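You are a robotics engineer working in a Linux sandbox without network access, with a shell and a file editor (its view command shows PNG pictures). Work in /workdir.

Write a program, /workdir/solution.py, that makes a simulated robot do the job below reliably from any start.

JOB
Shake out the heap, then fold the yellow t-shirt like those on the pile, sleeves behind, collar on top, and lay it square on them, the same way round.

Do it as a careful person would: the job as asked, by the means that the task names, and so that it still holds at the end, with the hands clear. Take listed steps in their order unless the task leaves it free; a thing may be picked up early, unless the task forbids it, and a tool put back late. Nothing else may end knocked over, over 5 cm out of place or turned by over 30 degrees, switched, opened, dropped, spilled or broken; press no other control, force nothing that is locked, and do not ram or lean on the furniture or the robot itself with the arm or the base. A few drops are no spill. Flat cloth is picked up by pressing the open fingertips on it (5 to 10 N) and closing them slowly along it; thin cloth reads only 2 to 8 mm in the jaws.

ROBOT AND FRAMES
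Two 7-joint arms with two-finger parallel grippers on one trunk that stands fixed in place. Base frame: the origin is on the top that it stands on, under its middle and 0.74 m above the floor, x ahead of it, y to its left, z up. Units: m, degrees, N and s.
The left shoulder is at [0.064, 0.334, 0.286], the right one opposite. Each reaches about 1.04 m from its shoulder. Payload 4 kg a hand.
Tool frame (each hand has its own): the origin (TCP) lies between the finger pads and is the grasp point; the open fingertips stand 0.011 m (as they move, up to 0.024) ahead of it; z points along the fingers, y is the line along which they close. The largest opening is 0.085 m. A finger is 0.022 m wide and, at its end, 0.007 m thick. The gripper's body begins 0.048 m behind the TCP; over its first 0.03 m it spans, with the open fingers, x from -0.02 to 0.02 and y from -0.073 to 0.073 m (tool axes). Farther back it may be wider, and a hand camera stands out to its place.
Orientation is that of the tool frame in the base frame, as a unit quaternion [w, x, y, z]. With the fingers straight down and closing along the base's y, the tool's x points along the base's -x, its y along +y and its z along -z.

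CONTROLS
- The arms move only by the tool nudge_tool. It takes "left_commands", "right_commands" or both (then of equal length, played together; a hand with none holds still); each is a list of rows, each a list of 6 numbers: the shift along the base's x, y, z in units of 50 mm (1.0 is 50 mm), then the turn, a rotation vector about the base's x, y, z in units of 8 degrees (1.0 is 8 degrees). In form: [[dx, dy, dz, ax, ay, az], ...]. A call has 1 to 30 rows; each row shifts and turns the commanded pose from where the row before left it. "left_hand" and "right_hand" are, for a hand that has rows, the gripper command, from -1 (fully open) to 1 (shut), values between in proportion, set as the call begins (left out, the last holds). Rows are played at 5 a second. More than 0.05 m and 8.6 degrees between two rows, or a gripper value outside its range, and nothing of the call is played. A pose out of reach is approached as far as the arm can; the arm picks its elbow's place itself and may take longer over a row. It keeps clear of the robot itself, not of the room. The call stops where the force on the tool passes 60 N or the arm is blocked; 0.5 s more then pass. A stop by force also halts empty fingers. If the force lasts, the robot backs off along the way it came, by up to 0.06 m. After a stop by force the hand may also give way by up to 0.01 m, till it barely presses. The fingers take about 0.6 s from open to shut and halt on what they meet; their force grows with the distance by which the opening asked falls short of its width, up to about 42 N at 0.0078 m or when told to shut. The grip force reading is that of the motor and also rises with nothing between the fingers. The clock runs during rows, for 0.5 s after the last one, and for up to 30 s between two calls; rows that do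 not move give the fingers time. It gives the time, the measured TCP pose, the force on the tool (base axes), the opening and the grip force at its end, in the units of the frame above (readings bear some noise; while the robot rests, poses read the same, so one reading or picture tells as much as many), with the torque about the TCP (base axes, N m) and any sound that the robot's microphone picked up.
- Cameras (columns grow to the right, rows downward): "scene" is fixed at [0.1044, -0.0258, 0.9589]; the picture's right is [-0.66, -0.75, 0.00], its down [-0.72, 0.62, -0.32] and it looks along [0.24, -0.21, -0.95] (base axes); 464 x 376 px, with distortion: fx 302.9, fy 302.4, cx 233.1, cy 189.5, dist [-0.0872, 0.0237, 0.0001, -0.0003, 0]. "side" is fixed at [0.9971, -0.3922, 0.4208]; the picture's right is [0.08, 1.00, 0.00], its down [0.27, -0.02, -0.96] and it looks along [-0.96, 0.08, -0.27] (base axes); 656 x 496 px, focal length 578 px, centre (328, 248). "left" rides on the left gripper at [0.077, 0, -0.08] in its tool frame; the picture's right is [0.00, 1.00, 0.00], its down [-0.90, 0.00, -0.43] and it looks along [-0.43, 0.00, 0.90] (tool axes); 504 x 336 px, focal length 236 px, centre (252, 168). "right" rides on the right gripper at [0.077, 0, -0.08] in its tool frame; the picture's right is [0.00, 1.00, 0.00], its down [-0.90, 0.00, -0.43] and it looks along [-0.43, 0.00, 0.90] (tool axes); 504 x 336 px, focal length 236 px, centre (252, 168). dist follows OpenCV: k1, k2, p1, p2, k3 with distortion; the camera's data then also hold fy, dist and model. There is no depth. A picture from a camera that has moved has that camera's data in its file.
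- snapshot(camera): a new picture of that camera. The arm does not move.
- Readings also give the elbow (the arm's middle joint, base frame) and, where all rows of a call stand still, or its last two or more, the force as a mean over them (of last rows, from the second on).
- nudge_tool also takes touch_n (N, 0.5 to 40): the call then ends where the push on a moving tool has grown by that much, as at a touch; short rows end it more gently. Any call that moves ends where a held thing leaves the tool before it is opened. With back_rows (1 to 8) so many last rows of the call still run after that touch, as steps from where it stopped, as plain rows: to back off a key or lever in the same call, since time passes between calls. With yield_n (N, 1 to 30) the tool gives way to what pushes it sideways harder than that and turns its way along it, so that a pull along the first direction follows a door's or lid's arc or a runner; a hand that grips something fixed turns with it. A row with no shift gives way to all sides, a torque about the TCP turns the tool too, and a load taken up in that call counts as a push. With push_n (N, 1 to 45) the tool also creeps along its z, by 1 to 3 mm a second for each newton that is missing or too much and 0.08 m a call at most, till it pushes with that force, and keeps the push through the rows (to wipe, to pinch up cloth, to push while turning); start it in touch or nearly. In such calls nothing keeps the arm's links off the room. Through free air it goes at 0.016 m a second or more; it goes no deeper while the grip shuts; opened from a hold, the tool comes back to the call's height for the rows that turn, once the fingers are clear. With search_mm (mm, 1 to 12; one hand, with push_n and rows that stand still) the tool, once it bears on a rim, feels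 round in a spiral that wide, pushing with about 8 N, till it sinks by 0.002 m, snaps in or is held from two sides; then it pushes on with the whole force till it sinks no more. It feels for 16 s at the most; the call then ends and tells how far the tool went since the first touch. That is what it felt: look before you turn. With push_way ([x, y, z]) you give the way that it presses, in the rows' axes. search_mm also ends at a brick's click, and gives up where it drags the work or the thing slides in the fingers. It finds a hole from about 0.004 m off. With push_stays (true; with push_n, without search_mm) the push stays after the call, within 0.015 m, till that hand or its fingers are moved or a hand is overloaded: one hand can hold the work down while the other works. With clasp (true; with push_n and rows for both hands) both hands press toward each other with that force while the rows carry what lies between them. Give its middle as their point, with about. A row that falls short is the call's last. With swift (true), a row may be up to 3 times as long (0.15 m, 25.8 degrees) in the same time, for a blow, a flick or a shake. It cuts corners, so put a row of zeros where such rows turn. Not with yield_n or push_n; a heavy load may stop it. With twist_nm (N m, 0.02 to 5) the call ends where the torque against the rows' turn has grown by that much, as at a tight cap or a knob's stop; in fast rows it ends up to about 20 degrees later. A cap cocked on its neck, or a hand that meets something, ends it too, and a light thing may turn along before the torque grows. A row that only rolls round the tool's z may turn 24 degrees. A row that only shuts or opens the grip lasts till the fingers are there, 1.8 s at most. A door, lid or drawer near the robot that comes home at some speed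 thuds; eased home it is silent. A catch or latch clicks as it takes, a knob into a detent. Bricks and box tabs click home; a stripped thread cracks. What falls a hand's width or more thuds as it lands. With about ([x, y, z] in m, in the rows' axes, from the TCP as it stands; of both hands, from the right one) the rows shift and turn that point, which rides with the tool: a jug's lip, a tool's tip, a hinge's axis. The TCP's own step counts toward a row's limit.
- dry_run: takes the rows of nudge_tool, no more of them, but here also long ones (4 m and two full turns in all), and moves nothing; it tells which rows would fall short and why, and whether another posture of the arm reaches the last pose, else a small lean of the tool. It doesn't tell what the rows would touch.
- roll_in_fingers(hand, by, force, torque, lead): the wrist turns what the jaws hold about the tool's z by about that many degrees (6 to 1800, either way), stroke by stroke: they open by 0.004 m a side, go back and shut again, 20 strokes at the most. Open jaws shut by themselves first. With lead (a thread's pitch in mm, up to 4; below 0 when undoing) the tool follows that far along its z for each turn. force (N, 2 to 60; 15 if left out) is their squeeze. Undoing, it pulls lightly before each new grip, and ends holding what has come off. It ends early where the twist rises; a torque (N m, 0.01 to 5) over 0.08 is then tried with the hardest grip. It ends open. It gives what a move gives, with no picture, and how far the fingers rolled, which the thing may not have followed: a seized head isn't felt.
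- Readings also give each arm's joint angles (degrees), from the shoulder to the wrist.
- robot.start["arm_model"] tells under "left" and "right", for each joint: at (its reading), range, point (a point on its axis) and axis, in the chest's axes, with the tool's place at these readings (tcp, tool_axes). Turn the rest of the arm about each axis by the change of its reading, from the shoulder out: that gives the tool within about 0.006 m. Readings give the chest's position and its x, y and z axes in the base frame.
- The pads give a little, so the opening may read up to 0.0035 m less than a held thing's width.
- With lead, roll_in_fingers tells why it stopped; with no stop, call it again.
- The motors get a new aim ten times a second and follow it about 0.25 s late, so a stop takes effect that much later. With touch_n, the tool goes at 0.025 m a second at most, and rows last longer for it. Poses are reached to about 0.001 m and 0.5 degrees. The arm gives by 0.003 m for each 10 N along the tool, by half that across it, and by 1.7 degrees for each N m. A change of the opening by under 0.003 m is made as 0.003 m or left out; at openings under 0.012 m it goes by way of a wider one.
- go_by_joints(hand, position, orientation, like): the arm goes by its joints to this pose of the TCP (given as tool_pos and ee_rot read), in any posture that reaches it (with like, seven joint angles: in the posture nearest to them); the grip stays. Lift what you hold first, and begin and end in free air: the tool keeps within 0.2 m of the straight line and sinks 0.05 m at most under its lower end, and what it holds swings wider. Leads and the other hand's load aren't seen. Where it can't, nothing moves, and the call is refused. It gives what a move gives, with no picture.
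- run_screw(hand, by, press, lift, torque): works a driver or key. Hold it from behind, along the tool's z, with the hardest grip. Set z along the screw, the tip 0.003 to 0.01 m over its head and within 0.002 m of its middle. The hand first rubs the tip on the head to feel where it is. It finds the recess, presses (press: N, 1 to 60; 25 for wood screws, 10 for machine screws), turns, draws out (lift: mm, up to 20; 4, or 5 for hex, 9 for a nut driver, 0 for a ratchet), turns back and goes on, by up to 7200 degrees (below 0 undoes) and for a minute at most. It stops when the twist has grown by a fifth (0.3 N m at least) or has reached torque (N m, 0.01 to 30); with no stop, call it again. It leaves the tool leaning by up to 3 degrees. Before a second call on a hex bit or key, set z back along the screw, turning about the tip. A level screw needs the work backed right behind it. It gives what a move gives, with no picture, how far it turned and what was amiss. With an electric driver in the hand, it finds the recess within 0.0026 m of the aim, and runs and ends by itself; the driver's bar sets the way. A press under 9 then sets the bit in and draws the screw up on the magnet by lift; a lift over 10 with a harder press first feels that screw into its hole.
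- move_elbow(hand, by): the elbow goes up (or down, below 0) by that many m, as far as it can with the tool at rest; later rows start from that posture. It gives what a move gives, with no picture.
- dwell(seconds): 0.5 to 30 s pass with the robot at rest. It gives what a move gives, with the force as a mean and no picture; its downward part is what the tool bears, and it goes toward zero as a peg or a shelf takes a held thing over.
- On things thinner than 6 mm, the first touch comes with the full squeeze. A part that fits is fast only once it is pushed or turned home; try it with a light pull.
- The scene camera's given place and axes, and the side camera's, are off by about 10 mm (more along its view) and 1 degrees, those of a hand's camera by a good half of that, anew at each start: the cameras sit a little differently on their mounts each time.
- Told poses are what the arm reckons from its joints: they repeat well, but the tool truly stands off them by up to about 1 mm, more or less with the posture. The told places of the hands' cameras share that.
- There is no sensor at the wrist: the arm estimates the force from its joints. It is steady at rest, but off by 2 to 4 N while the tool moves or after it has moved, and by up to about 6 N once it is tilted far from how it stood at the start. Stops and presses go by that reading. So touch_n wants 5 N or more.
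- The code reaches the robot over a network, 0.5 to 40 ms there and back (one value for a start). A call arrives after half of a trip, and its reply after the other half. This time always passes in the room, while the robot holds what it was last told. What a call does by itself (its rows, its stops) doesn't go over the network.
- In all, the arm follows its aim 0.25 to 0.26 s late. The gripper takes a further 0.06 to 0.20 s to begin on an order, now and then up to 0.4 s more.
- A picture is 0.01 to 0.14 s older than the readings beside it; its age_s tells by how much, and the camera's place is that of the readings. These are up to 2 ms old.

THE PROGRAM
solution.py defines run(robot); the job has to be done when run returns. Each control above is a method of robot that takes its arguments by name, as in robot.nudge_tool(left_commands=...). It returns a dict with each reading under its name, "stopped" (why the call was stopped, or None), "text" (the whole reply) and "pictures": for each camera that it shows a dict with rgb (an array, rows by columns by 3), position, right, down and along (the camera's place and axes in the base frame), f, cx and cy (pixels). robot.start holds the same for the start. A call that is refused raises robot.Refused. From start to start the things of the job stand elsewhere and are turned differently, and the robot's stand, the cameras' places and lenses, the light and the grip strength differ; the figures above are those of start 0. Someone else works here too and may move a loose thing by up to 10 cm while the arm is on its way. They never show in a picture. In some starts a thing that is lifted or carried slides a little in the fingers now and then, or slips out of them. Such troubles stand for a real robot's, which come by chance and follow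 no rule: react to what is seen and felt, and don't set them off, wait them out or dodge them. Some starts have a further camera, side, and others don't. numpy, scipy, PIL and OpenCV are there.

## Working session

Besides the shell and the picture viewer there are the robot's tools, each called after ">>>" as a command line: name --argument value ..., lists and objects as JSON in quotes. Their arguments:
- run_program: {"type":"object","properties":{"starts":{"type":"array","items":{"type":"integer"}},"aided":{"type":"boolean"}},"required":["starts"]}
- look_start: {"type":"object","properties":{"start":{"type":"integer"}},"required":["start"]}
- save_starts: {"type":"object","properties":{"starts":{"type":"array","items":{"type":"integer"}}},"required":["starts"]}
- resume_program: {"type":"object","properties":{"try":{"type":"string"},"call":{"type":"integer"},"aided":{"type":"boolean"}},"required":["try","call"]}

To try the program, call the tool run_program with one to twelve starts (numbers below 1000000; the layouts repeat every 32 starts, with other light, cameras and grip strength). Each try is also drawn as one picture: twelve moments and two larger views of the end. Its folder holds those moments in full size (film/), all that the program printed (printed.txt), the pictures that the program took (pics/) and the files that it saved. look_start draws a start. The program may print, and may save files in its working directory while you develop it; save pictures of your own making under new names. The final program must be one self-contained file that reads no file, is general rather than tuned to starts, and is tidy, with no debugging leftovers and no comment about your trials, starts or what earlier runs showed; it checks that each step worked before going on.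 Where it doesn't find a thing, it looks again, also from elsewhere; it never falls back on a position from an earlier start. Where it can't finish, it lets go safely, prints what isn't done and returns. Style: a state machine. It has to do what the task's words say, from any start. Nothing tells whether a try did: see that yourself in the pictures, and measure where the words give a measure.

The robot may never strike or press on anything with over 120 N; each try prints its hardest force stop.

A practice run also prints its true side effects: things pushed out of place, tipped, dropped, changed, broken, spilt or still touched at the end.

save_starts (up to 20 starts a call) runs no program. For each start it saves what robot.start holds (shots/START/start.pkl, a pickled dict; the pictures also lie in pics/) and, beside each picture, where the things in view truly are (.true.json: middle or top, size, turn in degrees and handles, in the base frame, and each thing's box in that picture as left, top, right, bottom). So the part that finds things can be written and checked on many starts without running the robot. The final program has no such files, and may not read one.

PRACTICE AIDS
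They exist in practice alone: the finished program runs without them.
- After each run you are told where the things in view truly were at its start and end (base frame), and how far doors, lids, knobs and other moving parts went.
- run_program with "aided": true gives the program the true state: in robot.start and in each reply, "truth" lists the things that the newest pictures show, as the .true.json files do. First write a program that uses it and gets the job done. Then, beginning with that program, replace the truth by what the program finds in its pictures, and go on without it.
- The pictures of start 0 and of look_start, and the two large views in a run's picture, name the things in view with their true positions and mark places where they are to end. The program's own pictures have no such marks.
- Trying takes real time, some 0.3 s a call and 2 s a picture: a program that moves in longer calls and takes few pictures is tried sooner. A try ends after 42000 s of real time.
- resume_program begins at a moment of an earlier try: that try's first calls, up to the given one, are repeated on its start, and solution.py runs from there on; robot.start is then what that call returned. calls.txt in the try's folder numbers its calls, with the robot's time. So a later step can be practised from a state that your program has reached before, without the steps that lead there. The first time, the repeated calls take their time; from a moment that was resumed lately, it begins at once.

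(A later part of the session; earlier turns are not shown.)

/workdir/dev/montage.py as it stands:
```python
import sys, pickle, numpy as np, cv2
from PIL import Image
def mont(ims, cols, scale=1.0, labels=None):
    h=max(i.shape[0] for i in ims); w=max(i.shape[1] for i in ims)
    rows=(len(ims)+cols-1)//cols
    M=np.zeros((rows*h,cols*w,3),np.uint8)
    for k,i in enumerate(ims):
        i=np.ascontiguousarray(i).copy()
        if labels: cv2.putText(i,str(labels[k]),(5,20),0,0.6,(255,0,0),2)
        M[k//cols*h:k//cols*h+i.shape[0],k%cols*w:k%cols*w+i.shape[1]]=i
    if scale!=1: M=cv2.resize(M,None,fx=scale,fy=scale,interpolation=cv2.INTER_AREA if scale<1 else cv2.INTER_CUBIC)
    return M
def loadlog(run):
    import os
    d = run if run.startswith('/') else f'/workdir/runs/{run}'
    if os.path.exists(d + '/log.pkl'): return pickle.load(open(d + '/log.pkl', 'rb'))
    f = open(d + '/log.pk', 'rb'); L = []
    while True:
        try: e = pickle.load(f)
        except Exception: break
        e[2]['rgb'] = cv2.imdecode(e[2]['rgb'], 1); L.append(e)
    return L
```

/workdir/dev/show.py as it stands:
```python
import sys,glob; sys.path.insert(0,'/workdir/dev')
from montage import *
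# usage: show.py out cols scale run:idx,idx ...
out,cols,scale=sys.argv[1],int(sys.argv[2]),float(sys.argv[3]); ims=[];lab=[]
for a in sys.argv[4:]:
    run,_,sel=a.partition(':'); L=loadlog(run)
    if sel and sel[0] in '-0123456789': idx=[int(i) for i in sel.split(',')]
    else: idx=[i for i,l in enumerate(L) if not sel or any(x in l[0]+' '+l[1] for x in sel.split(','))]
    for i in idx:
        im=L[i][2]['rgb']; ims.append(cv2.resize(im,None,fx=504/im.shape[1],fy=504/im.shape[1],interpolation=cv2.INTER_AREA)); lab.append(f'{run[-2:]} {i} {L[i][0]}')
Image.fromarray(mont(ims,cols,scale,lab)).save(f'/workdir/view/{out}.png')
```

```bash
cd /workdir; sed -n 820,1243p dev/final.py
```

```text
            return State.REGRASP
        self.holder, self.grabs, self.drop = seeker, self.grabs + 1, 0.5
        # The hands part and come to one height, so that the cloth hangs free between them.
        apart = min(length, 0.5) / 4
        middle = (arms.pose(holder)[2] + tail[2]) / 2
        paths = {holder: [level(holder, HANG_X, apart * SIGN[holder], middle + apart)],
                 seeker: [level(seeker, HANG_X, apart * SIGN[seeker], middle - apart)]}
        if self.grabs >= 2 and length > 0.485 or self.grabs >= 3 and length > 0.44:
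            self.visits[State.TAKE_TIPS] = 0
            self.span = min(length - 0.01, 0.49)
            self.spread(paths, {hand: -90 * SIGN[hand] for hand in HANDS})
            return State.LAY_OUT
        for hand in HANDS:
            paths[hand].append(level(hand, HANG_X, 1.2 * apart * SIGN[hand], 0.6))
        arms.move(paths)
        arms.expect_hold(seeker)
        arms.move({holder: [arms.pose(holder), arms.pose(holder) + pose(0, 0.07 * SIGN[holder], -0.03)],
                   seeker: [arms.pose(seeker), raised(arms.pose(seeker), 0.08)]}, {holder: OPEN})
        return State.REGRASP

    def find_tail(self):
        """Hang the shirt up and find its lowest point from three views of the free hand."""
        arms, holder, seeker = self.arms, self.holder, OTHER[self.holder]
        top, eye = self.drop + 0.29, 0.28

        def view(x=0.0, z=0.0):
            return level(seeker, HANG_X + x, 0.17 * SIGN[seeker], eye + z, lean=98)

        for _ in range(5):
            arms.move({holder: [level(holder, HANG_X, 0, top)], seeker: [view()]}, {seeker: OPEN})
            arms.expect_hold(holder)
            picture = arms.look(seeker)
            end = lowest_pixel(picture)
            if end is None:
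                eye, top = min(eye + 0.07, 0.4), max(top - 0.05, 0.52)
            elif end[1] < 45:
                eye += 0.05
            elif end[1] > 175:
                eye, top = max(eye - 0.04, 0.2), min(top + 0.04, 0.85)
            else:
                pictures = [self.look_when_still(seeker, end)]
                for x, z in ((0.07, 0.015), (-0.07, -0.015)):
                    arms.move({seeker: [view(x, z)]}, step=0.075)
                    pictures.append(arms.look(seeker))
                if all(lowest_pixel(picture) is not None for picture in pictures):
                    return lowest_tail(hanging_surface(pictures))
        raise Setback("the lowest point of the hanging shirt was not found")

    def look_when_still(self, hand, end):
        """A picture of the hanging shirt once its end has stopped swinging."""
        for _ in range(5):
            self.arms.wait(0.6)
            picture = self.arms.look(hand)
            before, end = end, lowest_pixel(picture)
            if end is None or np.linalg.norm(end - before) < 2.5:
                break
        return picture

    # ---- spreading

    def over_front(self, x, z, lean, yaws):
        """Poses of both hands that hold the shirt spread across the table."""
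        right = min(-0.15 - self.span / 2, -0.345) if self.span < 0.47 else -0.345
        return {hand: pose(x, right + self.span * (hand == "left"), z, yaws[hand], lean, -20 * SIGN[hand])
                for hand in HANDS}

    def spread(self, paths, yaws):
        """Go on from some paths to hold the shirt just taut, above the table's front."""
        ends = self.over_front(0.54, 0.47, 20, yaws)
        self.arms.move({hand: paths[hand] + [ends[hand]] for hand in HANDS})
        self.arms.expect_hold(*HANDS)
        self.ease_span(6)

    def ease_span(self, limit):
        """Hold the shirt less wide from now on if it pulls harder than a limit."""
        tension = self.arms.tension()
        if tension > limit:
            self.span -= min((tension - limit / 2) / CLOTH_STIFFNESS, 0.03)

    def lay_out(self):
        arms = self.arms
        yaws = {hand: arms.pose(hand)[3] for hand in HANDS}
        arms.shake(HANDS, 0.11, times=3)
        # Held by its sleeves it is drawn farther, for the whole hem to come onto the table.
        last = (0.16, 0.06, -30) if self.visits[State.TAKE_TIPS] else (0.215, 0.06, -22)
        way = [self.over_front(*point, yaws) for point in
               [(0.63, 0.41, 25), (0.62, 0.27, 15), (0.5, 0.17, 5), (0.36, 0.11, -5), last]]
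        way[-1]["right"][2] = 0.03
        arms.move({hand: [places[hand] for places in way] for hand in HANDS}, step=0.07)
        arms.expect_hold(*HANDS)
        line = Frame((arms.pose("left")[:2] + arms.pose("right")[:2]) / 2, 0)
        arms.grip(["right"], 0.03)
        arms.move({"right": [arms.pose("right") + shift for shift in (pose(0.02, -0.03, 0.05), pose(0.05, 0, 0.15))]
                   + [self.TABLE_VIEW]}, {"right": OPEN})
        arms.unwind(["right"])
        shirt = self.see_shirt()
        outlines = {hand: diagonal_outline(hand) for hand in HANDS}
        fits = {hand: shirt.fit(outlines[hand], line) for hand in HANDS}
        tip = min(HANDS, key=lambda hand: fits[hand][0])
        (misfit, frame), hem = fits[tip], shirt.bare_hem()
        if hem and (self.visits[State.TAKE_TIPS] or misfit > 0.008):
            self.face_up = self.face_up and not shirt.shows_print(self.pile)
            self.target_hem(hem)
            return State.TAKE_HEM
        if misfit > 0.011:
            raise Setback("the laid shirt shows no known outline")
        self.face_up = shirt.shows_print(self.pile)
        self.targets = {OTHER[tip]: (frame.xy(outlines[tip][3]), frame.heading - 28 * SIGN[tip])}
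        if tip == "right":
            self.targets["right"] = (frame.xy(outlines[tip][-1] + (0.02, 0.03)), frame.heading - 90)
        return State.TAKE_TIPS

    def target_hem(self, hem):
        """Aim at the corners of a hem whose frame points away from the shirt."""
        self.targets = {hand: (hem.xy((HEM[0] * sign, 0)), hem.heading + 45 * sign) for hand, sign in SIGN.items()}

    def release_left(self):
        if self.arms.holds("left"):
            self.arms.grip(["left"], 0.03)

    def take_corners(self, place_for, via, slack=None):
        """Pinch the target corners, after a second look at each from just above it."""
        def places():
            return {hand: place_for(hand, self.on_table(point - 0.013 * unit(outward)), outward)
                    for hand, (point, outward) in self.targets.items()}

        self.aim(dict.fromkeys(self.targets, self.shirt), 0.07)
        self.arms.hover(places(), 0.038, via, height=0.08)
        self.aim({hand: Shirt(self.arms.look(hand), 0.005) for hand in self.targets}, 0.035)
        self.arms.pinch(places(), slack)

    def aim(self, shirts, radius):
        for hand, (point, outward) in self.targets.items():
            corner = shirts[hand].corner(point, outward, radius)
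            if corner is None:
                raise Setback("a corner is not where it should be")
            self.targets[hand] = corner, outward

    @staticmethod
    def on_table(point):
        return np.array([min(point[0], TABLE_FRONT - 0.018), max(point[1], TABLE_RIGHT + 0.018)])

    def take_tips(self):
        arms = self.arms
        if self.visits[State.TAKE_TIPS] > 3:
            raise Setback("taking the sleeve tips does not bare the hem")
        if "left" in self.targets:
            self.release_left()
        self.take_corners(pinch_pose, {hand: [self.clear_of_table(hand)] for hand in self.targets})
        arms.expect_hold(*HANDS)
        here = {hand: arms.pose(hand) for hand in HANDS}
        self.span = np.clip(np.linalg.norm(here["left"][:2] - here["right"][:2]), 0.4, 0.46)
        self.spread({hand: [raised(here[hand], 0.12)] for hand in HANDS}, {hand: here[hand][3] for hand in HANDS})
        return State.LAY_OUT

    def take_hem(self):
        arms = self.arms
        self.release_left()
        across = self.targets["left"][0] - self.targets["right"][0]
        hem = Frame((0, 0), nearest_angle(heading_of(across) - 90, 0))
        self.take_corners(lambda hand, point, _: pose(*point, 0, hem.heading - 45 * SIGN[hand]),
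                          {hand: [self.clear_of_table(hand)] for hand in HANDS},
                          {hand: -0.012 * SIGN[hand] * hem.axes[0] for hand in HANDS})
        arms.expect_hold(*HANDS)
        left, right = arms.pose("left")[:2], arms.pose("right")[:2]
        if not 0.25 < np.linalg.norm(left - right) < 0.34:
            raise Setback("the corners taken are not those of the hem")
        hem, self.span = Frame((left + right) / 2, hem.heading), 2 * HEM[0] - 0.044
        up = self.by_hem(hem, [(-0.02, 0.18, 70, 10, 0)])
        aloft = self.by_hem(self.workplace().shifted(0, 0.39), [(0, 0.5, 90, 35, 0)])
        if abs(hem.heading) > 45:
            turning = self.by_hem(Frame((0.42, -0.08), hem.heading / 2), [(0, 0.42, 90, 15, 0)])
            up = {hand: up[hand] + turning[hand] for hand in HANDS}
        arms.move({hand: up[hand] + aloft[hand] for hand in HANDS}, step=0.08)
        arms.shake(HANDS, 0.07)
        self.ease_span(4)
        return State.TURN_OVER if self.face_up else State.DRAPE

    def by_hem(self, frame, way):
        """Paths of the hands that hold the hem: rows of v, z, inward yaw, lean and extra width."""
        return {hand: [frame.pose(SIGN[hand] * (self.span / 2 + wider), v, z, -yaw * SIGN[hand], 0, lean)
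                       for v, z, yaw, lean, wider in way] for hand in HANDS}

    def turn_over(self):
        arms = self.arms
        frame = Frame((0.36, -0.11), 75)
        turning = self.by_hem(Frame((0.43, -0.02), 40), [(0, 0.48, 90, 30, 0)])
        laying = self.by_hem(frame, [(0.25, 0.4, 85, 35, 0), (0.26, 0.29, 85, 20, 0), (0.18, 0.14, 95, 0, 0),
                                     (0.09, 0.06, 105, -15, 0), (0.035, 0.02, 110, -25, -0.003)])
        arms.move({hand: turning[hand] + laying[hand] for hand in HANDS}, step=0.07)
        arms.expect_hold(*HANDS)
        arms.let_go(self.by_hem(frame, [(0.025, 0.024, 110, -27, 0.008), (0, 0.02, 110, -27, 0.024),
                                        (0, 0.1, 110, -27, 0.024)]))
        self.step_back()
        self.see_shirt()
        self.target_hem(frame.shifted(0, 0, 180))
        self.face_up = False
        return State.TAKE_HEM

    def drape(self):
        arms, frame = self.arms, self.workplace()
        arms.move(self.by_hem(frame, [(0.52, 0.48, 90, 35, 0), (0.51, 0.28, 90, 15, 0), (0.38, 0.16, 100, 0, 0),
                                      (0.2, 0.08, 120, -15, 0), (0.1, 0.045, 135, -25, 0),
                                      (0.035, 0.018, 135, -33, -0.003)]), step=0.07)
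        arms.expect_hold(*HANDS)
        arms.let_go(self.by_hem(frame, [(0.025, 0.024, 135, -33, 0.008), (0.007, 0.02, 135, -36, 0.022),
                                        (0.01, 0.045, 135, -36, 0.019), (0.05, 0.12, 135, -33, 0.01)]))
        self.step_back()
        self.see_pile()
        shirt = self.see_shirt()
        body = shirt.body_frame(frame.heading)
        widths = [np.ptp(shirt.span(body, v)) for v in np.arange(0.04, 0.25, 0.03)]
        if min(widths) < 0.32 or max(widths) > 0.38:
            raise Setback("the shirt does not lie flat")
        cuffs = {hand: self.cuff(body, SIGN[hand]) for hand in HANDS}
        self.face_up = shirt.shows_print(self.pile)
        if not self.face_up and min(u for u, _ in cuffs.values()) > 0.205:
            return State.FOLD_LEFT
        self.targets = {hand: (body.xy((u * SIGN[hand], v)), body.heading + 75 * SIGN[hand])
                        for hand, (u, v) in cuffs.items()}
        return State.TAKE_TIPS

    # ---- folding

    def cuff(self, body, sign):
        """How far out (u) a sleeve reaches, at the place (v) where it is best pinched."""
        uv = body.uv(self.shirt.points[self.shirt.points[:, 0] < TABLE_FRONT + 0.01]) * [sign, 1]
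        uv = uv[uv[:, 1] > ARMPIT[1]]
        if len(uv) == 0:
            raise Setback("the shirt is shorter than it should be")
        v = uv[np.argmax(uv @ [0.97, 0.24]), 1] - 0.022
        return (self.shirt.span(body, v) * sign).max(), v

    def fold_left(self):
        self.fold_side(1)
        return State.FOLD_RIGHT

    def fold_right(self):
        self.fold_side(-1)
        return State.DRAW_IN

    def fold_side(self, sign):
        """Fold one side in: the left hand takes its hem corner and the right hand its cuff."""
        arms, shirt = self.arms, self.shirt
        body = shirt.body_frame(self.workplace().heading)
        stations = np.arange(0.04, 0.25, 0.01)
        half_width = np.polyfit(stations, [np.ptp(shirt.span(body, v)) / 2 for v in stations], 1)
        strip = self.pile.size[0]
        flap = HEM[0] - strip / 2
        holds = {"left": ((shirt.span(body, 0.035) * sign).max(), 0.028), "right": self.cuff(body, sign)}
        # Leans along the shirt, at the start and at the end, that keep the two arms apart.
        leans = {"left": (-15, -15), "right": (0, 0)} if sign > 0 else {"left": (-27, -12), "right": (0, -12)}
        starts, folds, strokes = {}, {}, {}
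        for hand, (edge, v) in holds.items():
            half = np.polyval(half_width, v)
            # The second flap makes up for half of what the first one left too wide or too narrow.
            crease = half - (flap if sign > 0 else (flap + 2 * half - strip) / 2)
            start = edge - 0.004
            while self.pile.gap(body.xy((sign * start, v))) < 0.028 and start > half + 0.01:
                start -= 0.005
            while np.linalg.norm(body.xy((sign * (start + 0.025), v)) - SHOULDER["right"][:2]) < BASE_CLEARANCE:
                start, v = start - 0.002, v + 0.004
            end = 2 * crease - start + 0.011
            arch = min(0.04, 0.02 + 0.15 * (start - end))
            way = [(start, 0, 0), (start - 0.008, 0.7 * arch, 0), (start - 0.03, arch, 7), (end + 0.02, arch, 35),
                   (end, 0.018, 35), (end - 0.012, 0.026, 35), (end - 0.03, 0.032, 35), (end - 0.03, 0.12, 35)]
            path = [body.pose(sign * u, v, z, 0, sign * lean, np.interp(lean, (0, 35), leans[hand]))
                    for u, z, lean in way]
            starts[hand], folds[hand], strokes[hand] = path[0], path[1:5], path[5:]
        arms.hover(starts, 0.036, {"left": [body.pose(0.2, 0.1, 0.22, 0, 0, -15)],
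                                   "right": [body.pose(0.15 * sign, 0.37, 0.3)]})
        arms.pinch(starts)
        arms.expect_hold(*HANDS)
        arms.move(folds, step=0.04, turn=8)
        arms.let_go(strokes)
        self.step_back()
        shirt = self.see_shirt()
        body = shirt.body_frame(body.heading)
        reach = max((shirt.span(body, v) * sign).max() for v in np.arange(0.02, 0.39, 0.02))
        if reach > (strip if sign < 0 else strip + flap) / 2 + 0.025:
            raise Setback("the side has not stayed folded in")

    def draw_in(self):
        """Slide the strip toward the robot, so that its shoulders come in from over the table's edge."""
        arms, body = self.arms, self.shirt.body_frame(self.workplace().heading)
        way = [leaned_into_reach("right", body.pose(0, v, z, -90), body.heading + 90)
               for v, z in ((0.13, 0), (0.12, 0.014), (0.065, 0.014), (0.06, 0.1))]
        arms.hover({"right": way[0]}, 0.03)
        arms.pinch({"right": way[0]})
        arms.expect_hold("right")
        arms.move({"right": way[1:3]}, step=0.025, turn=8)
        arms.let_go({"right": way[3:]})
        self.step_back(self.STRIP_VIEW)
        self.see_shirt()
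        return State.TAKE_SHOULDERS

    # ---- stacking

    def by_shoulders(self, frame, way):
        """Paths of the hands that hold the shoulders: rows of v, z and the tilt of the cloth, which lies
        face down at 0 and face up at 180. The jaws keep in line with the slope of the shoulders."""
        def place(hand, v, z, tilt):
            sign, (flat, upright) = SIGN[hand], unit(tilt)
            turn, lean_u = sign * SHOULDER_SLOPE[hand] * np.array([flat, -upright])
            if tilt == 0:
                lean_u, lean_v = -9 * unit(turn)[::-1]
            elif hand == "left":
                lean_v = np.interp(z, (0.25, 0.45), (-4, 28))
            else:
                lean_v, lean_u = -4, max(lean_u, -16 * flat)
            along = (v, z) + sign * self.slant * unit(tilt)
            return leaned_into_reach(hand, frame.pose(sign * SHOULDER_U, *along, 90 + turn, lean_u, lean_v),
                                     frame.heading + 90 * (hand == "right"))

        return {hand: [place(hand, *row) for row in way] for hand in HANDS}

    def take_shoulders(self):
        arms, points = self.arms, self.shirt.points
        self.see_pile()
        shoulders, self.slant = shoulder_line(points, self.shirt.body_frame(self.workplace().heading), 0.3)
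        # The far fingers come down on the table just beyond the shoulders, and sweep up every layer.
        farthest = max(shoulders.xy((sign * SHOULDER_U, sign * self.slant))[0] for sign in SIGN.values())
        grip = shoulders.shifted(0, -0.026 - max(farthest + 0.014 - TABLE_FRONT, 0))
        starts = {hand: path[0] for hand, path in self.by_shoulders(grip, [(0, 0.002, 0)]).items()}
        arms.hover(starts, 0.05, self.by_shoulders(grip, [(0, 0.22, 30)]))
        arms.pinch(starts)
        arms.expect_hold(*HANDS)
        self.lift(grip)
        return State.STACK

    def lift(self, grip):
        self.arms.move(self.by_shoulders(grip, [(-0.01, 0.06, 35), (-0.05, 0.15, 60)]), step=0.045, turn=8)
        self.arms.move(self.by_shoulders(grip, [(-0.11, 0.3, 80), (-0.14, 0.42, 90), (-0.14, 0.51, 90)]),
                       step=0.045, turn=8)
        self.arms.expect_hold(*HANDS)

    def stack(self):
        arms, hanging = self.arms, 0.435
        hem = self.pile.frame.shifted(0, -0.085)
        arms.move(self.by_shoulders(hem, [(0, 0.51, 90)]), step=0.045, turn=8)
        arms.raise_elbows(["right"])
        arms.wait(1)
        top = PILE_TOP + hanging
        arms.move(self.by_shoulders(hem, [(-0.005, top + 0.015, 90)]), step=0.03, turn=8)
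        for part in (0.05, 0.2):
            arms.move(self.by_shoulders(hem, [(part, top - part + 0.003, 90)]), step=0.03, turn=8)
        arms.expect_hold(*HANDS)
        far, hanging = hem.shifted(0, 0.205), 0.2
        arms.move(self.by_shoulders(far, [(-part * hanging, PILE_TOP + 0.025 + (1 - part) ** 0.85 * (hanging - 0.02),
                                           90 + 80 * part) for part in (0.25, 0.5, 0.75, 1)]), step=0.035, turn=8)
        arms.let_go(self.by_shoulders(far, [(-hanging - past, z, 170)
                                            for past, z in ((0.02, 0.064), (0.06, 0.062), (0.06, 0.15))]), 0.034)
        return State.INSPECT

    def pile_below(self):
        """The pile, looked for again in case it was moved; the hanging packet may hide its far end."""
        known, seen = self.pile, Pile.find(self.arms.look("left"))
        if seen:
            turned = abs(seen.frame.heading - known.frame.heading) > 12
            frame = Frame(seen.frame.origin, (seen if turned else known).frame.heading)
            frame = frame.shifted(0, (known.size[1] - seen.size[1]) / 2)
            if turned or np.linalg.norm(frame.origin - known.frame.origin) > 0.018:
                self.pile = Pile(frame, known.size)
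        return self.pile

    def inspect(self):
        self.step_back()
        fault = self.fault(Shirt(self.arms.look("left"), PILE_TOP + 0.008))
        if not fault:
            return State.DONE
        raise (Setback if self.arms.time < TIME_LIMIT - ROUND_TIME else GiveUp)(fault)

    def fault(self, shirt):
        """What is amiss with the shirt as it lies on the pile, if anything."""
        if shirt.area < 0.02:
            return "the shirt is not on the pile"
        if not shirt.shows_print():
            return "the front with the collar is not on top"
        low, high = np.percentile(self.pile.frame.uv(shirt.points), [0.2, 99.8], axis=0)
        if np.abs([low + self.pile.size / 2, high - self.pile.size / 2, high - low - self.pile.size]).max() > 0.025:
            return "its edges are off those of the pile"
        if shirt.area < 0.83 * np.prod(high - low):
            return "it is not square"
        return None

    # ---- setbacks

    def recover(self):
        arms = self.arms
        if not any(map(arms.holds, HANDS)):
            # Cloth that has caught on a finger is held once the hand is shut.
            arms.move({hand: [self.clear_of_table(hand)] for hand in HANDS})
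            arms.grip(HANDS, 0)
        holding = [hand for hand in HANDS if arms.holds(hand)]
        if not holding:
            return State.SURVEY
        holder = self.holder if self.holder in holding else holding[0]
        free = OTHER[holder]
        if free in holding:
            arms.grip([free], 0.03)
        arms.move({hand: [self.clear_of_table(hand)] for hand in HANDS}, {free: OPEN})
        arms.move({holder: [level(holder, HANG_X, 0.1 * SIGN[holder], 0.6, lean=60), level(holder, HANG_X, 0, 0.7)],
                   free: [level(free, 0.5, 0.3 * SIGN[free], 0.35, lean=60)]})
        arms.raise_elbows(HANDS)
        return self.shake_out(holder, 0.48)

    def put_down(self):
        """Lower whatever is held onto the table, let go of it and lift the hands clear."""
        arms = self.arms
        try:
            holding = [hand for hand in HANDS if arms.holds(hand)]
            if holding:
                sides = {hand: 0.12 if len(holding) == 2 else 0 if hand in holding else 0.3 for hand in HANDS}
                arms.move({hand: [self.clear_of_table(hand)] + [pose(0.38, -0.13 + sides[hand] * SIGN[hand], z)
                                                                for z in (0.45, 0.1 if hand in holding else 0.3)]
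                           for hand in HANDS})
            arms.grip(HANDS, OPEN)
            self.step_back()
        except Setback as setback:
            print(f"While letting go: {setback}.")


def run(robot):
    Job(robot).run()
```

```bash
cd /workdir; cat dev/tail.py dev/cfg_real.py dev/cfg_res.py dev/mkres.py dev/build.sh dev/lg.sh dev/tr.py dev/kt.py
```

```text
# ======================================================== debug tail (not part of the deliverable)
import os, pickle, time as _time, traceback
_LOG = open('log.txt', 'w')
_PK = open('log.pk', 'wb')
def say(*a): print(*a, file=_LOG, flush=True)
class Halt(Exception): pass
class Spy:
    def __init__(s, robot):
        s.r = robot; s.start = robot.start; s.Refused = robot.Refused; s.n = 0; s.t0 = _time.time(); s.log = []; s.job = None; s.last = robot.start; s.cams = list(robot.start['pictures']) or ['side', 'scene']
    def note(s, name, r, k):
        s.n += 1; s.last = r; a = Arms(s); a.readings = r
        extra = ' '.join(f'{x}={k[x]:.2g}' for x in k if x.endswith(('_hand', '_n')))
        rows = max([len(k[x]) for x in k if x.endswith('commands')] or [0])
        say(s.n, s.job.state.name, name, rows, extra, 't', r.get('time'), 'real %.0f' % (_time.time() - s.t0), 'stop', r.get('stopped'))
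        for h in HANDS:
            p = a.pose(h); say('     ', h[0], np.round(p[:3], 3).tolist(), np.round(p[3:]).astype(int).tolist(), r.get(h + '_opening'), r.get(h + '_ft_force'), [round(v) for v in r.get(h + '_joint angles')], 'e', np.round(r[h + '_elbow'], 2).tolist())
        for l in r['text'].split('\n'):
            if l and not l.startswith(('time', 'left', 'right', 'chest')): say('      #', l)
        return r
    def nudge_tool(s, **k):
        r = s.note('nudge', s.r.nudge_tool(**k), k)
        w = WATCH(s.job.state, k)
        for c in (['side' if 'side' in s.cams else 'scene'] if w is True else w or []): s.snapshot(c, 'w')
        return r
    def dwell(s, **k): return s.note('dwell', s.r.dwell(**k), k)
    def go_by_joints(s, **k):
        try: return s.note('joints', s.r.go_by_joints(**k), k)
        except s.Refused as e: s.n += 1; say(s.n, 'REFUSED', e); raise
    def move_elbow(s, **k): return s.note('elbow', s.r.move_elbow(**k), k)
    def snapshot(s, camera, tag=''):
        r = s.r.snapshot(camera=camera); s.n += 1; r = dict(r); truth = r.pop('truth', None)
        say(s.n, 'snap', camera, tag, 'idx', len(s.log))
        for t in truth or []:
            if 'yellow t' in t['name']: say('      truth', t['own_corners'], t['neck'], t['lies_open'], t['top_z'])
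            if 'blue t' in t['name'] and camera == 'left': say('      pile', t['centre'], t['yaw'] - 90)
        pickle.dump((s.job.state.name + tag, camera, dict(remounted(r['pictures'][camera], s.job.arms.mounts[camera]) if camera in HANDS else r['pictures'][camera], rgb=cv2.imencode('.png' if camera in HANDS else '.jpg', r['pictures'][camera]['rgb'])[1]), truth, {k: v for k, v in s.last.items() if k not in ('pictures', 'text')}), _PK); _PK.flush(); s.log.append(0)
        return r
def _traced(owner, name, show):
    f = owner[name] if isinstance(owner, dict) else getattr(owner, name)
    def g(*a, **k):
        r = f(*a, **k); w = show(r, *a)
        if not (isinstance(w, str) and w == 'ok'): say('   >', name, w)
        return r
    if isinstance(owner, dict): owner[name] = g
    else: setattr(owner, name, g)
_fr = lambda f: '%s %.1f' % (np.round(f.origin, 3).tolist(), f.heading)
_traced(globals(), 'mounting_error', lambda r, *a: None if r is None else (np.round(r[:3] * 1000, 1), np.round(np.degrees(r[3:]), 2)))
_traced(globals(), 'lowest_tail', lambda r, *a: r.round(3))
_traced(globals(), 'rectangle', lambda r, *a: (_fr(r[0]), r[1].round(3)))
_traced(Shirt, 'fit', lambda r, *a: (round(r[0], 4), _fr(r[1]), 'print', len(a[0].bluish)))
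_traced(Shirt, 'corner', lambda r, *a: (None if r is None else r.round(3), 'near', np.round(a[1], 3), round(a[2])))
def _prof(sh, f):
    uv = f.uv(sh.points); out = []
    for v in np.arange(0.02, 0.48, 0.05):
        u = uv[np.abs(uv[:, 1] - v) < 0.003, 0]
        if len(u): out.append((int(u.min() * 1000), int(u.max() * 1000)))
    return out
_traced(Shirt, 'body_frame', lambda r, *a: (_fr(r), _prof(a[0], r), 'print', len(a[0].bluish)))
_traced(globals(), 'shoulder_line', lambda r, *a: (_fr(r[0]), round(r[1], 4)))
_traced(globals(), 'end_of', lambda r, *a: (round(a[2], 3), round(r, 4)))
_traced(Shirt, 'bare_hem', lambda r, *a: r and _fr(r))
_traced(globals(), 'lowest_pixel', lambda r, *a: None if r is None else r.round(1))
_traced(Job, 'cuff', lambda r, *a: np.round(r, 3))
_traced(Arms, '_misses', lambda r, *a: 'ok' if r[-1] < 0.006 else 'SHORT %.3f at %d of %d' % (r[-1], np.argmin(r), len(r) - 1))
class SpiedJob(Job):
    def step(s):
        say('STATE', s.state.name, 't', s.arms.time, 'face_up', s.face_up, 'span', s.span, 'grabs', s.grabs)
        if os.environ.get('STORE'): s.arms.robot.r.job = {k: (v.name if k == 'state' else (v.frame.origin, v.frame.heading, v.size) if k == 'pile' and v else v) for k, v in s.__dict__.items() if k not in ('arms', 'shirt', 'visits')}; s.arms.robot.r.store(os.environ['STORE'] + '_' + s.state.name)
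        s.seen = getattr(s, 'seen', []) + [s.state.name]
        if HALT(s) or s.state.name == os.environ.get('HALT'): raise Halt()
        super().step()
_print = print
def print(*a, **k):
    if 'file' not in k: say('PRINT', *a)
    _print(*a, **k)
def run(robot):
    spy = Spy(robot); job = spy.job = SpiedJob(spy)
    if os.environ.get('RESUME'):
        d = dict(robot.job); d['state'] = State[d['state'].replace('FOLD_HALF', 'DRAW_IN')]; d['pile'] = d['pile'] and Pile(Frame(*d['pile'][:2]), d['pile'][2]); d['seen'] = []; job.__dict__.update(d)
        job.shirt = Shirt(job.arms.look('right'))
    try:
        SETUP(job)
        job.run()
    except Halt: print('halted at', job.state.name)
    except Exception: print(traceback.format_exc())
    for c in spy.cams:
        if c in ('side', 'scene'): spy.snapshot(c, 'end')
def WATCH(state, k):
    if state.name == 'STACK': return _CAMS + ['left', 'right']
    return True
def HALT(job):
    real = _time.time() - job.arms.robot.t0
    if _FORCE and job.state.name == 'TAKE_HEM' and job.seen.count('TAKE_HEM') == 1: job.face_up = True
    return (job.state.name == 'RECOVER' and (real > 7500 or 'STACK' in job.seen)) or (real > 11500 and job.state.value < State.DRAW_IN.value)
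def SETUP(job):
    global _CAMS, _FORCE
    _CAMS = [c for c in job.arms.robot.cams if c in ('side', 'scene')]
    _FORCE = any('blue t' in t['name'] and np.linalg.norm(np.array(t['centre'][:2]) - (0.378, 0.231)) < 0.005 for t in job.arms.robot.start.get('truth') or [])

def WATCH(state, k): return _CAMS + ['left', 'right']
def HALT(job): return job.state.name == 'RECOVER'
def SETUP(job):
    global _CAMS
    _CAMS = ['scene', 'side']
    job.arms.robot.cams = _CAMS
    for h, m in zip(HANDS, [[3.7, 4.8, 1.7, 0.23, 0.21, -0.13], [-2.8, -0.9, -12.6, 0.61, -0.02, 0.4]]): job.arms.mounts[h] = np.r_[np.array(m[:3]) / 1000, np.radians(m[3:])]
    job.heaped = False; job.state = State.DRAW_IN
    job.see_pile(); job.see_shirt()
    
"""mkres.py RUN STATE [extra python] -> solution.py that resumes at STATE with that run's mounts"""
import sys,re,subprocess
run,state=sys.argv[1:3]; extra=sys.argv[3] if len(sys.argv)>3 else ''
M=[[float(x) for x in re.findall(r'-?\d+\.?\d*',l)] for l in open(f'/workdir/runs/{run}/log.txt') if 'mounting_error' in l][:2]
open('/workdir/dev/cfg_res.py','w').write(f'''
def WATCH(state, k): return _CAMS + ['left', 'right']
def HALT(job): return job.state.name == 'RECOVER'
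def SETUP(job):
    global _CAMS
    _CAMS = {"['scene', 'side']" if 'snap side' in open(f'/workdir/runs/{run}/log.txt').read() else "['scene']"}
    job.arms.robot.cams = _CAMS
    for h, m in zip(HANDS, {M}): job.arms.mounts[h] = np.r_[np.array(m[:3]) / 1000, np.radians(m[3:])]
    job.heaped = False; job.state = State.{state}
    job.see_pile(); job.see_shirt()
    {extra}
''')
subprocess.run('sh /workdir/dev/build.sh res solution.py',shell=True)
#!/bin/sh
# build.sh cfg out
cd /workdir; cat dev/final.py dev/tail.py dev/cfg_$1.py > $2
#!/bin/sh
# lg.sh RUN STATE : compact log from STATE on
sed -n "/STATE $2/,\$p" /workdir/runs/$1/log.txt | awk '/^[0-9]+ snap/{last=$NF; next} /truth/{tr=$0; next} /pile \[/{next} /^      [lr] /{s=$0; sub(/^ +/,"",s); n=split(s,a,"]"); printf " | %s]%s]%s]", a[1],a[2],substr(a[3],1,8); if($1=="r") print ""; next} /^[0-9]+ /{printf "%s %s %s i%s", $1,substr($2,1,6),$3,last+1; next} {print}' | tr -d ',' | cut -c1-170
import sys; sys.path.insert(0,'/workdir/dev')
from montage import *
import final as F
run=sys.argv[1]; L=loadlog(run); lastt=None
t=[t for k in L for t in k[3] or [] if 'blue t' in t['name']][-1]; fr=F.Frame(t['centre'][:2],t['yaw']-90)
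for i,l in enumerate(L):
    r=l[4]; t=[t for t in l[3] or [] if 'own_corners' in t]
    if not t or r['time']==lastt or not l[0].startswith(tuple(sys.argv[2].split(','))): continue
    lastt=r['time']; a=F.Arms(type('R',(),{'start':r})); P=np.array(t[0]['own_corners']+[t[0]['neck']])
    q=lambda p:'%4.0f %4.0f %3.0f'%(*(fr.uv(p)*1000),p[2]*1000)
    print('%3d %s'%(i,l[0][:5]),'L',q(a.pose('left')[:3]),'%3.1f'%(r['left_opening']*1000),'R',q(a.pose('right')[:3]),'%3.1f'%(r['right_opening']*1000),'| hem',q(P[0]),',',q(P[1]),'| tips',q(P[2]),',',q(P[3]),'| neck',q(P[4]))
"""kinematic test of lift + stack over piles"""
import sys; sys.path.insert(0,'/workdir/dev')
from mock import *
import mock as MK, final as F
PILES=[(0.391,0.222,7),(0.373,0.204,-6),(0.296,0.205,7),(0.307,0.212,-10),(0.29,0.334,29),(0.344,0.289,-18),(0.275,0.369,7),(0.284,0.364,14),(0.366,0.319,-3),(0.329,0.34,-2),(0.276,0.3,-15),(0.395,0.35,20)]
m=Mock(0); m.c.tick=lambda:0; m.frame=lambda:0; m.capture=lambda h:None; m.sm={}
F.Arms.holds=lambda s,h:True
for x,y,a in (PILES if not os.environ.get('V') else [PILES[int(i)] for i in os.environ['V'].split(',')]):
    m.q={'left':np.radians([50,60,34,71,-41,68,-95]),'right':np.radians([-14,53,-39,96,27,48,53])}; m.warn=[]; m.t=0; m.c.pile=(x,y,a)
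    m.start=m.read(); j=F.Job(m); j.pile=F.Pile(F.Frame((x,y),a),np.array([0.213,0.236])); grip=F.Frame((0.502,-0.117),-4)
    j.pile_below=lambda:j.pile; j.hem_half=lambda *a:None
    mx=[0,0]; run0=Mock.run
    def run(g,T,speed=0.14):
        run0(m,g,T,speed)
        for k,h in enumerate(HS): mx[k]=max(mx[k],abs(np.degrees(m.q[h][5])))
        for k,h in enumerate(HS):
            pts,p,R=chain(h,m.q[h]); S=np.r_[samp(pts[1:]),[p+R@[0.085,0,-0.09]]]; d=np.hypot(S[:,0],S[:,1]).min(); pole[k]=min(pole[k],d)
        if os.environ.get('V') and T==0.5: print('  ',*['%s %s e%s %s'%(h[0],np.round(F.Arms(type('R',(),{'start':m.read()})).pose(h)*[100,100,100,1,1,1]).astype(int),np.round(chain(h,m.q[h])[0][2],2),np.round(np.degrees(m.q[h])).astype(int)) for h in HS])
    m.run=run; pole=[9,9]
    try:
        j.arms.move(j.by_shoulders(grip,[(0,0.004,0)]),step=0.03,turn=6); j.lift(grip); 
        for st in sys.argv[1:] or ['stack']: getattr(j,st)()
        res='ok'
    except F.Setback as e: res=str(e)
    print((x,y,a),res,'j6',np.round(mx),'pole',np.round(pole,3),m.warn[:5])
```

```bash
cd /workdir; python3 dev/mkres.py 017_start12 DRAW_IN; tail -12 solution.py
```

```text
        if c in ('side', 'scene'): spy.snapshot(c, 'end')

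def WATCH(state, k): return _CAMS + ['left', 'right']
def HALT(job): return job.state.name == 'RECOVER'
def SETUP(job):
    global _CAMS
    _CAMS = ['scene', 'side']
    job.arms.robot.cams = _CAMS
    for h, m in zip(HANDS, [[3.7, 4.8, 1.7, 0.23, 0.21, -0.13], [-2.8, -0.9, -12.6, 0.61, -0.02, 0.4]]): job.arms.mounts[h] = np.r_[np.array(m[:3]) / 1000, np.radians(m[3:])]
    job.heaped = False; job.state = State.DRAW_IN
    job.see_pile(); job.see_shirt()
    
```

>>> resume_program --try "017_start12" --call 190 --aided true

```text
start 12: the program ran to its end; ended at 241 s after 124 calls; force stops 0; side effects: none; picture: runs/020_start12/film.png
truly, at the start (base frame, m): yellow t-shirt middle [0.324, -0.142, 0.035], its own corners (two of the hem, then the upper outer ends) [[0.243, -0.137, 0.002], [0.319, -0.119, 0.001], [0.341, -0.24, 0.001], [0.263, -0.069, 0.003]], the middle of its top edge [0.415, -0.195, 0.002], 17% lying open; blue plug middle [0.345, -0.614, 0.006], turned 90.0 degrees; red plug middle [0.307, -0.626, 0.006], turned 90.0 degrees; yellow plug middle [0.269, -0.614, 0.006], turned 90.0 degrees; brown plug middle [0.231, -0.626, 0.006], turned 90.0 degrees; green plug middle [0.193, -0.602, 0.006], turned 90.0 degrees; folded blue t-shirt middle [0.391, 0.222, 0.031], turned 97.0 degrees; folded green t-shirt middle [0.378, 0.213, 0.01], turned 94.0 degrees
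truly, at the end (base frame, m): yellow t-shirt middle [0.367, 0.23, 0.055], its own corners (two of the hem, then the upper outer ends) [[0.249, 0.188, 0.018], [0.25, 0.264, 0.015], [0.359, 0.292, 0.057], [0.388, 0.213, 0.051]], the middle of its top edge [0.27, 0.209, 0.064], 26% lying open; folded blue t-shirt middle [0.391, 0.222, 0.031], turned 97.0 degrees; folded green t-shirt middle [0.378, 0.213, 0.01], turned 94.0 degrees
INSPECT: its edges are off those of the pile.
halted at RECOVER
```

```bash
cd /workdir; python3 dev/tr.py 020_start12 DRAW,TAKE_SH,STACK,INS; sh dev/lg.sh 020_start12 DRAW_IN; python3 dev/endv.py 020_start12
```

```text
  0 DRAW_ L    3  -22 335 85.3 R -348  -53 444 85.3 | hem -316 -315  13 , -240 -305  17 | tips -300   66  17 , -368   59  10 | neck -361  140 -24
  2 DRAW_ L    3  -22 335 85.3 R -302 -189  71 30.0 | hem -316 -315  13 , -240 -305  17 | tips -300   66  17 , -368   59  10 | neck -361  140 -24
  6 DRAW_ L    3  -22 335 85.3 R -303 -189   3 30.0 | hem -316 -315  13 , -240 -305  17 | tips -300   66  17 , -368   59  10 | neck -361  140 -24
 10 DRAW_ L    3  -22 335 85.3 R -302 -189   2 30.0 | hem -316 -315  13 , -240 -305  17 | tips -300   66  17 , -368   59  10 | neck -361  140 -24
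 14 DRAW_ L    3  -22 335 85.3 R -302 -188   2 3.2 | hem -309 -304   8 , -250 -298  17 | tips -301   60  16 , -365   52   9 | neck -362  139 -20
 18 DRAW_ L    3  -22 335 85.3 R -289 -254  12 3.2 | hem -303 -368   8 , -237 -360  17 | tips -287   -1  16 , -352  -10   9 | neck -351   89   2
 22 DRAW_ L    3  -22 335 85.3 R -289 -253  12 23.9 | hem -303 -371   9 , -236 -362  17 | tips -287   -1  16 , -352  -10  10 | neck -351   89   2
 26 DRAW_ L    3  -22 335 85.3 R -289 -257 100 23.9 | hem -303 -371   9 , -236 -362  17 | tips -287   -1  16 , -352  -10  10 | neck -351   89   2
 30 DRAW_ L    4  -22 337 85.3 R -346  -54 370 85.3 | hem -303 -371   9 , -236 -362  17 | tips -287   -1  16 , -352  -10  10 | neck -351   89   2
 34 DRAW_ L    4  -22 337 85.3 R -346  -53 370 85.3 | hem -303 -371   9 , -236 -362  17 | tips -287   -1  16 , -352  -10  10 | neck -351   89   2
 36 TAKE_ L -265   76  73 50.4 R -427   49  73 50.4 | hem -303 -371   9 , -236 -362  17 | tips -287   -1  16 , -352  -10  10 | neck -351   89   2
 40 TAKE_ L -264   75   7 50.4 R -426   49   6 50.4 | hem -303 -371   9 , -236 -362  17 | tips -287   -1  16 , -352  -10  10 | neck -351   89   2
 44 TAKE_ L -264   75   2 50.4 R -426   50   1 50.8 | hem -303 -371   9 , -236 -362  17 | tips -287   -1  16 , -352  -10  10 | neck -351   89   2
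 48 TAKE_ L -267   74   3 4.1 R -424   49   3 3.6 | hem -303 -371  11 , -236 -362  17 | tips -288   13  16 , -356    2   9 | neck -350   88  17
 52 TAKE_ L -255   27 145 4.1 R -419   -1 146 3.6 | hem -307 -361  12 , -237 -354  17 | tips -278  -21 100 , -352  -17  90 | neck -339   24 170
 56 TAKE_ L -241  -62 510 3.6 R -403  -90 510 3.6 | hem -333 -126  76 , -267 -101  72 | tips -233 -100 400 , -339  -72 442 | neck -322  -79 538
 60 STACK L   84  -86 511 3.6 R  -82  -88 511 3.6 | hem  -12 -131  77 ,   53 -112  72 | tips   87 -124 401 ,  -13  -82 427 | neck    1  -90 538
 64 STACK L   83  -92 491 3.6 R  -79  -93 490 3.6 | hem  -11 -141  56 ,   55 -125  52 | tips   89 -129 381 ,  -13  -85 406 | neck    2  -95 517
 68 STACK L   83  -36 429 3.6 R  -81  -38 429 3.6 | hem  -23 -138  18 ,   58 -135  11 | tips   87  -78 320 ,  -15  -36 342 | neck    1  -39 456
 72 STACK L   82  114 279 3.6 R  -81  112 279 3.6 | hem  -18 -143  24 ,   56 -135  23 | tips   89   56 182 ,  -15  101 192 | neck    1  119 305
 76 STACK L   84  -81  66 3.6 R  -81  -83  67 3.6 | hem  -18 -144  19 ,   57 -136  21 | tips   74  -25  57 ,   -8   -5  54 | neck    0  -92  91
 80 STACK L   84  -81  65 33.6 R  -81  -83  67 34.4 | hem  -18 -144  19 ,   58 -136  21 | tips   72  -20  57 ,   -9   -3  51 | neck    1 -109  83
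 84 STACK L   84 -141 151 33.6 R  -79 -142 150 34.4 | hem  -16 -145  18 ,   59 -135  15 | tips   73  -23  57 ,   -9   -4  51 | neck    2 -122  64
 88 INSPE L    4  -22 336 85.3 R -348  -55 445 85.3 | hem  -16 -145  18 ,   59 -135  15 | tips   73  -23  57 ,   -9   -4  51 | neck    2 -122  64
 92 INSPE L    3  -21 336 85.3 R -348  -54 445 85.3 | hem  -16 -145  18 ,   59 -135  15 | tips   73  -23  57 ,   -9   -4  51 | neck    2 -122  64
STATE DRAW_IN t 170.5 face_up False span None grabs 0
   > body_frame ('[0.111 -0.09] -4.6' [(-102 100) (-104 104) (-104 104) (-102 104) (-102 106) (-100 106) (-98 108) (-98 110) (-98 112)] 'print' 0)
3 DRAW_I nudge i1 | l [0.369 0.222 0.335] [0 11 0] 0.0853 ] | r [0.24 -0.1 0.071] [-94 0 0] 0.03 [-]
8 DRAW_I nudge i6 | l [0.369 0.222 0.335] [0 11 0] 0.0853 ] | r [0.241 -0.101 0.003] [-95 0 0] 0.03 [-]
13 DRAW_I nudge i10 | l [0.369 0.222 0.335] [0 11 0] 0.0853 ] | r [0.24 -0.101 0.002] [-95 0 0] 0.03 [-]
18 DRAW_I nudge i14 | l [0.369 0.222 0.335] [0 11 0] 0.0853 ] | r [0.241 -0.101 0.002] [-95 0 0] 0.0032 ]
23 DRAW_I nudge i18 | l [0.369 0.222 0.335] [0 11 0] 0.0853 ] | r [0.175 -0.096 0.012] [-95 0 0] 0.0032 ]
28 DRAW_I nudge i22 | l [0.369 0.222 0.335] [0 11 0] 0.0853 ] | r [0.175 -0.096 0.012] [-95 0 -1] 0.0239 ]
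33 DRAW_I nudge i26 | l [0.369 0.222 0.335] [0 11 0] 0.0853 ] | r [0.171 -0.096 0.1] [-95 0 0] 0.0239 ]
38 DRAW_I nudge i30 | l [0.368 0.223 0.337] [0 11 0] 0.0853 ] | r [0.38 -0.128 0.37] [0 7 0] 0.0853 ]
43 DRAW_I elbow i34 | l [0.368 0.223 0.337] [0 11 0] 0.0853 ] | r [0.38 -0.128 0.37] [0 7 0] 0.0853 ]
44 DRAW_I joints i34 | l [0.368 0.223 0.337] [0 11 0] 0.0853 ] | r [0.38 -0.128 0.37] [0 7 0] 0.0853 ]
STATE TAKE_SHOULDERS t 196.0 face_up False span None grabs 0
   > rectangle ('[0.389 0.223] 6.5' array([0.201 0.221]))
   > body_frame ('[0.053 -0.092] -2.4' [(-99 98) (-101 101) (-103 99) (-100 103) (-100 103) (-100 101) (-102 101) (-106 101) (-108 101) (-74 69)] 'print' 0)
   > end_of (np.float64(0.079) np.float64(0.4684))
   > end_of (np.float64(-0.085) np.float64(0.4684))
   > shoulder_line ('[0.521 -0.115] -2.4' np.float64(-0.0))
47 TAKE_S nudge i36 | l [0.499 -0.032 0.073] [105 -9 -2] 0.0504 ] | r [0.492 -0.196 0.073] [64 -8 4] 0.0504 ]
52 TAKE_S nudge i40 | l [0.498 -0.031 0.007] [106 -9 -2] 0.0504 ] | r [0.491 -0.195 0.006] [64 -8 4] 0.0504 ]
57 TAKE_S nudge i44 | l [0.498 -0.031 0.002] [105 -9 -2] 0.0504 ] | r [0.492 -0.195 0.001] [64 -8 4] 0.0508 ]
62 TAKE_S nudge i48 | l [0.497 -0.034 0.003] [106 -9 -3] 0.0041 ] | r [0.491 -0.193 0.003] [63 -8 5] 0.0036 ]
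67 TAKE_S nudge i52 | l [0.449 -0.028 0.145] [97 -5 -15] 0.0041 ] | r [0.441 -0.194 0.146] [76 -3 20] 0.0036 ]
72 TAKE_S nudge i56 | l [0.358 -0.025 0.51] [88 27 -19] 0.0036 ] | r [0.351 -0.189 0.51] [88 -3 25] 0.0036 ]
STATE STACK t 210.2 face_up False span None grabs 0
77 STACK nudge i60 | l [0.296 0.295 0.511] [96 30 -15] 0.0036 ] | r [0.314 0.13 0.511] [96 -7 23] 0.0036 ]
82 STACK elbow i64 | l [0.296 0.295 0.511] [96 30 -15] 0.0036 ] | r [0.314 0.13 0.511] [96 -7 23] 0.0036 ]
83 STACK dwell i64 | l [0.296 0.295 0.511] [96 30 -15] 0.0036 ] | r [0.314 0.13 0.511] [96 -7 23] 0.0036 ]
84 STACK nudge i64 | l [0.29 0.294 0.491] [96 30 -15] 0.0036 ] | r [0.309 0.132 0.49] [97 -7 23] 0.0036 ]
89 STACK nudge i68 | l [0.345 0.3 0.429] [97 27 -15] 0.0036 ] | r [0.363 0.137 0.429] [97 -7 23] 0.0036 ]
94 STACK nudge i72 | l [0.494 0.318 0.279] [97 3 -18] 0.0036 ] | r [0.512 0.155 0.279] [97 -7 23] 0.0036 ]
99 STACK nudge i76 | l [0.3 0.295 0.066] [79 -3 -4] 0.0036 ] | r [0.319 0.132 0.067] [120 -6 15] 0.0036 ]
104 STACK nudge i80 | l [0.3 0.295 0.065] [79 -4 -4] 0.0336 ] | r [0.319 0.132 0.067] [120 -6 15] 0.0344 ]
109 STACK nudge i84 | l [0.241 0.288 0.151] [78 -4 -3] 0.0336 ] | r [0.26 0.126 0.15] [120 -6 15] 0.0344 ]
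STATE INSPECT t 228.8 face_up False span None grabs 0
114 INSPEC nudge i88 | l [0.369 0.223 0.336] [0 11 0] 0.0853 ] | r [0.379 -0.13 0.445] [0 5 0] 0.0853 ]
119 INSPEC elbow i92 | l [0.369 0.223 0.336] [0 11 0] 0.0853 ] | r [0.38 -0.13 0.445] [0 5 0] 0.0853 ]
120 INSPEC joints i92 | l [0.37 0.223 0.336] [0 11 0] 0.0853 ] | r [0.379 -0.13 0.445] [0 5 0] 0.0853 ]
121 INSPEC joints i92 | l [0.37 0.223 0.336] [0 11 0] 0.0853 ] | r [0.38 -0.13 0.445] [0 5 0] 0.0853 ]
PRINT INSPECT: its edges are off those of the pile.
STATE RECOVER t 240.6 face_up False span None grabs 0
PRINT halted at RECOVER
020_start12 edges off (near,far,right,left) [-0.016 -0.049  0.008  0.009] size [0.216 0.211] turn 0.1 neck [ 0.002 -0.122] top 0.079 mid [ 0.011 -0.023]
```

View /workdir/runs/020_start12/film.png

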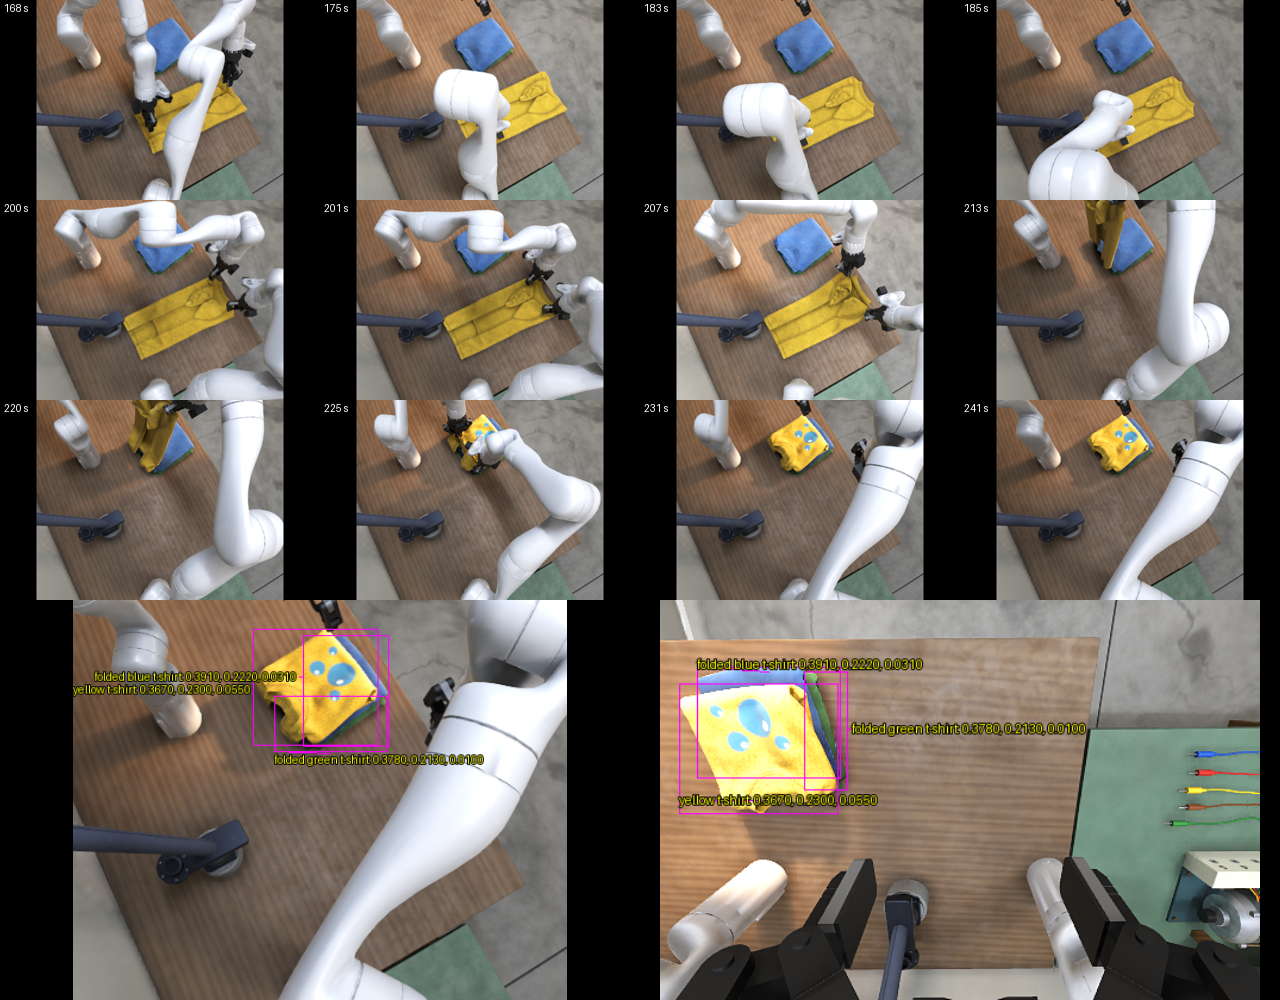

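```bash
cd /workdir; python3 dev/show.py a 4 0.75 020_start12:57,61,65,69,73,77,85,89,74,75,70,71,58,59,92,93
```

```text
(no output)
```

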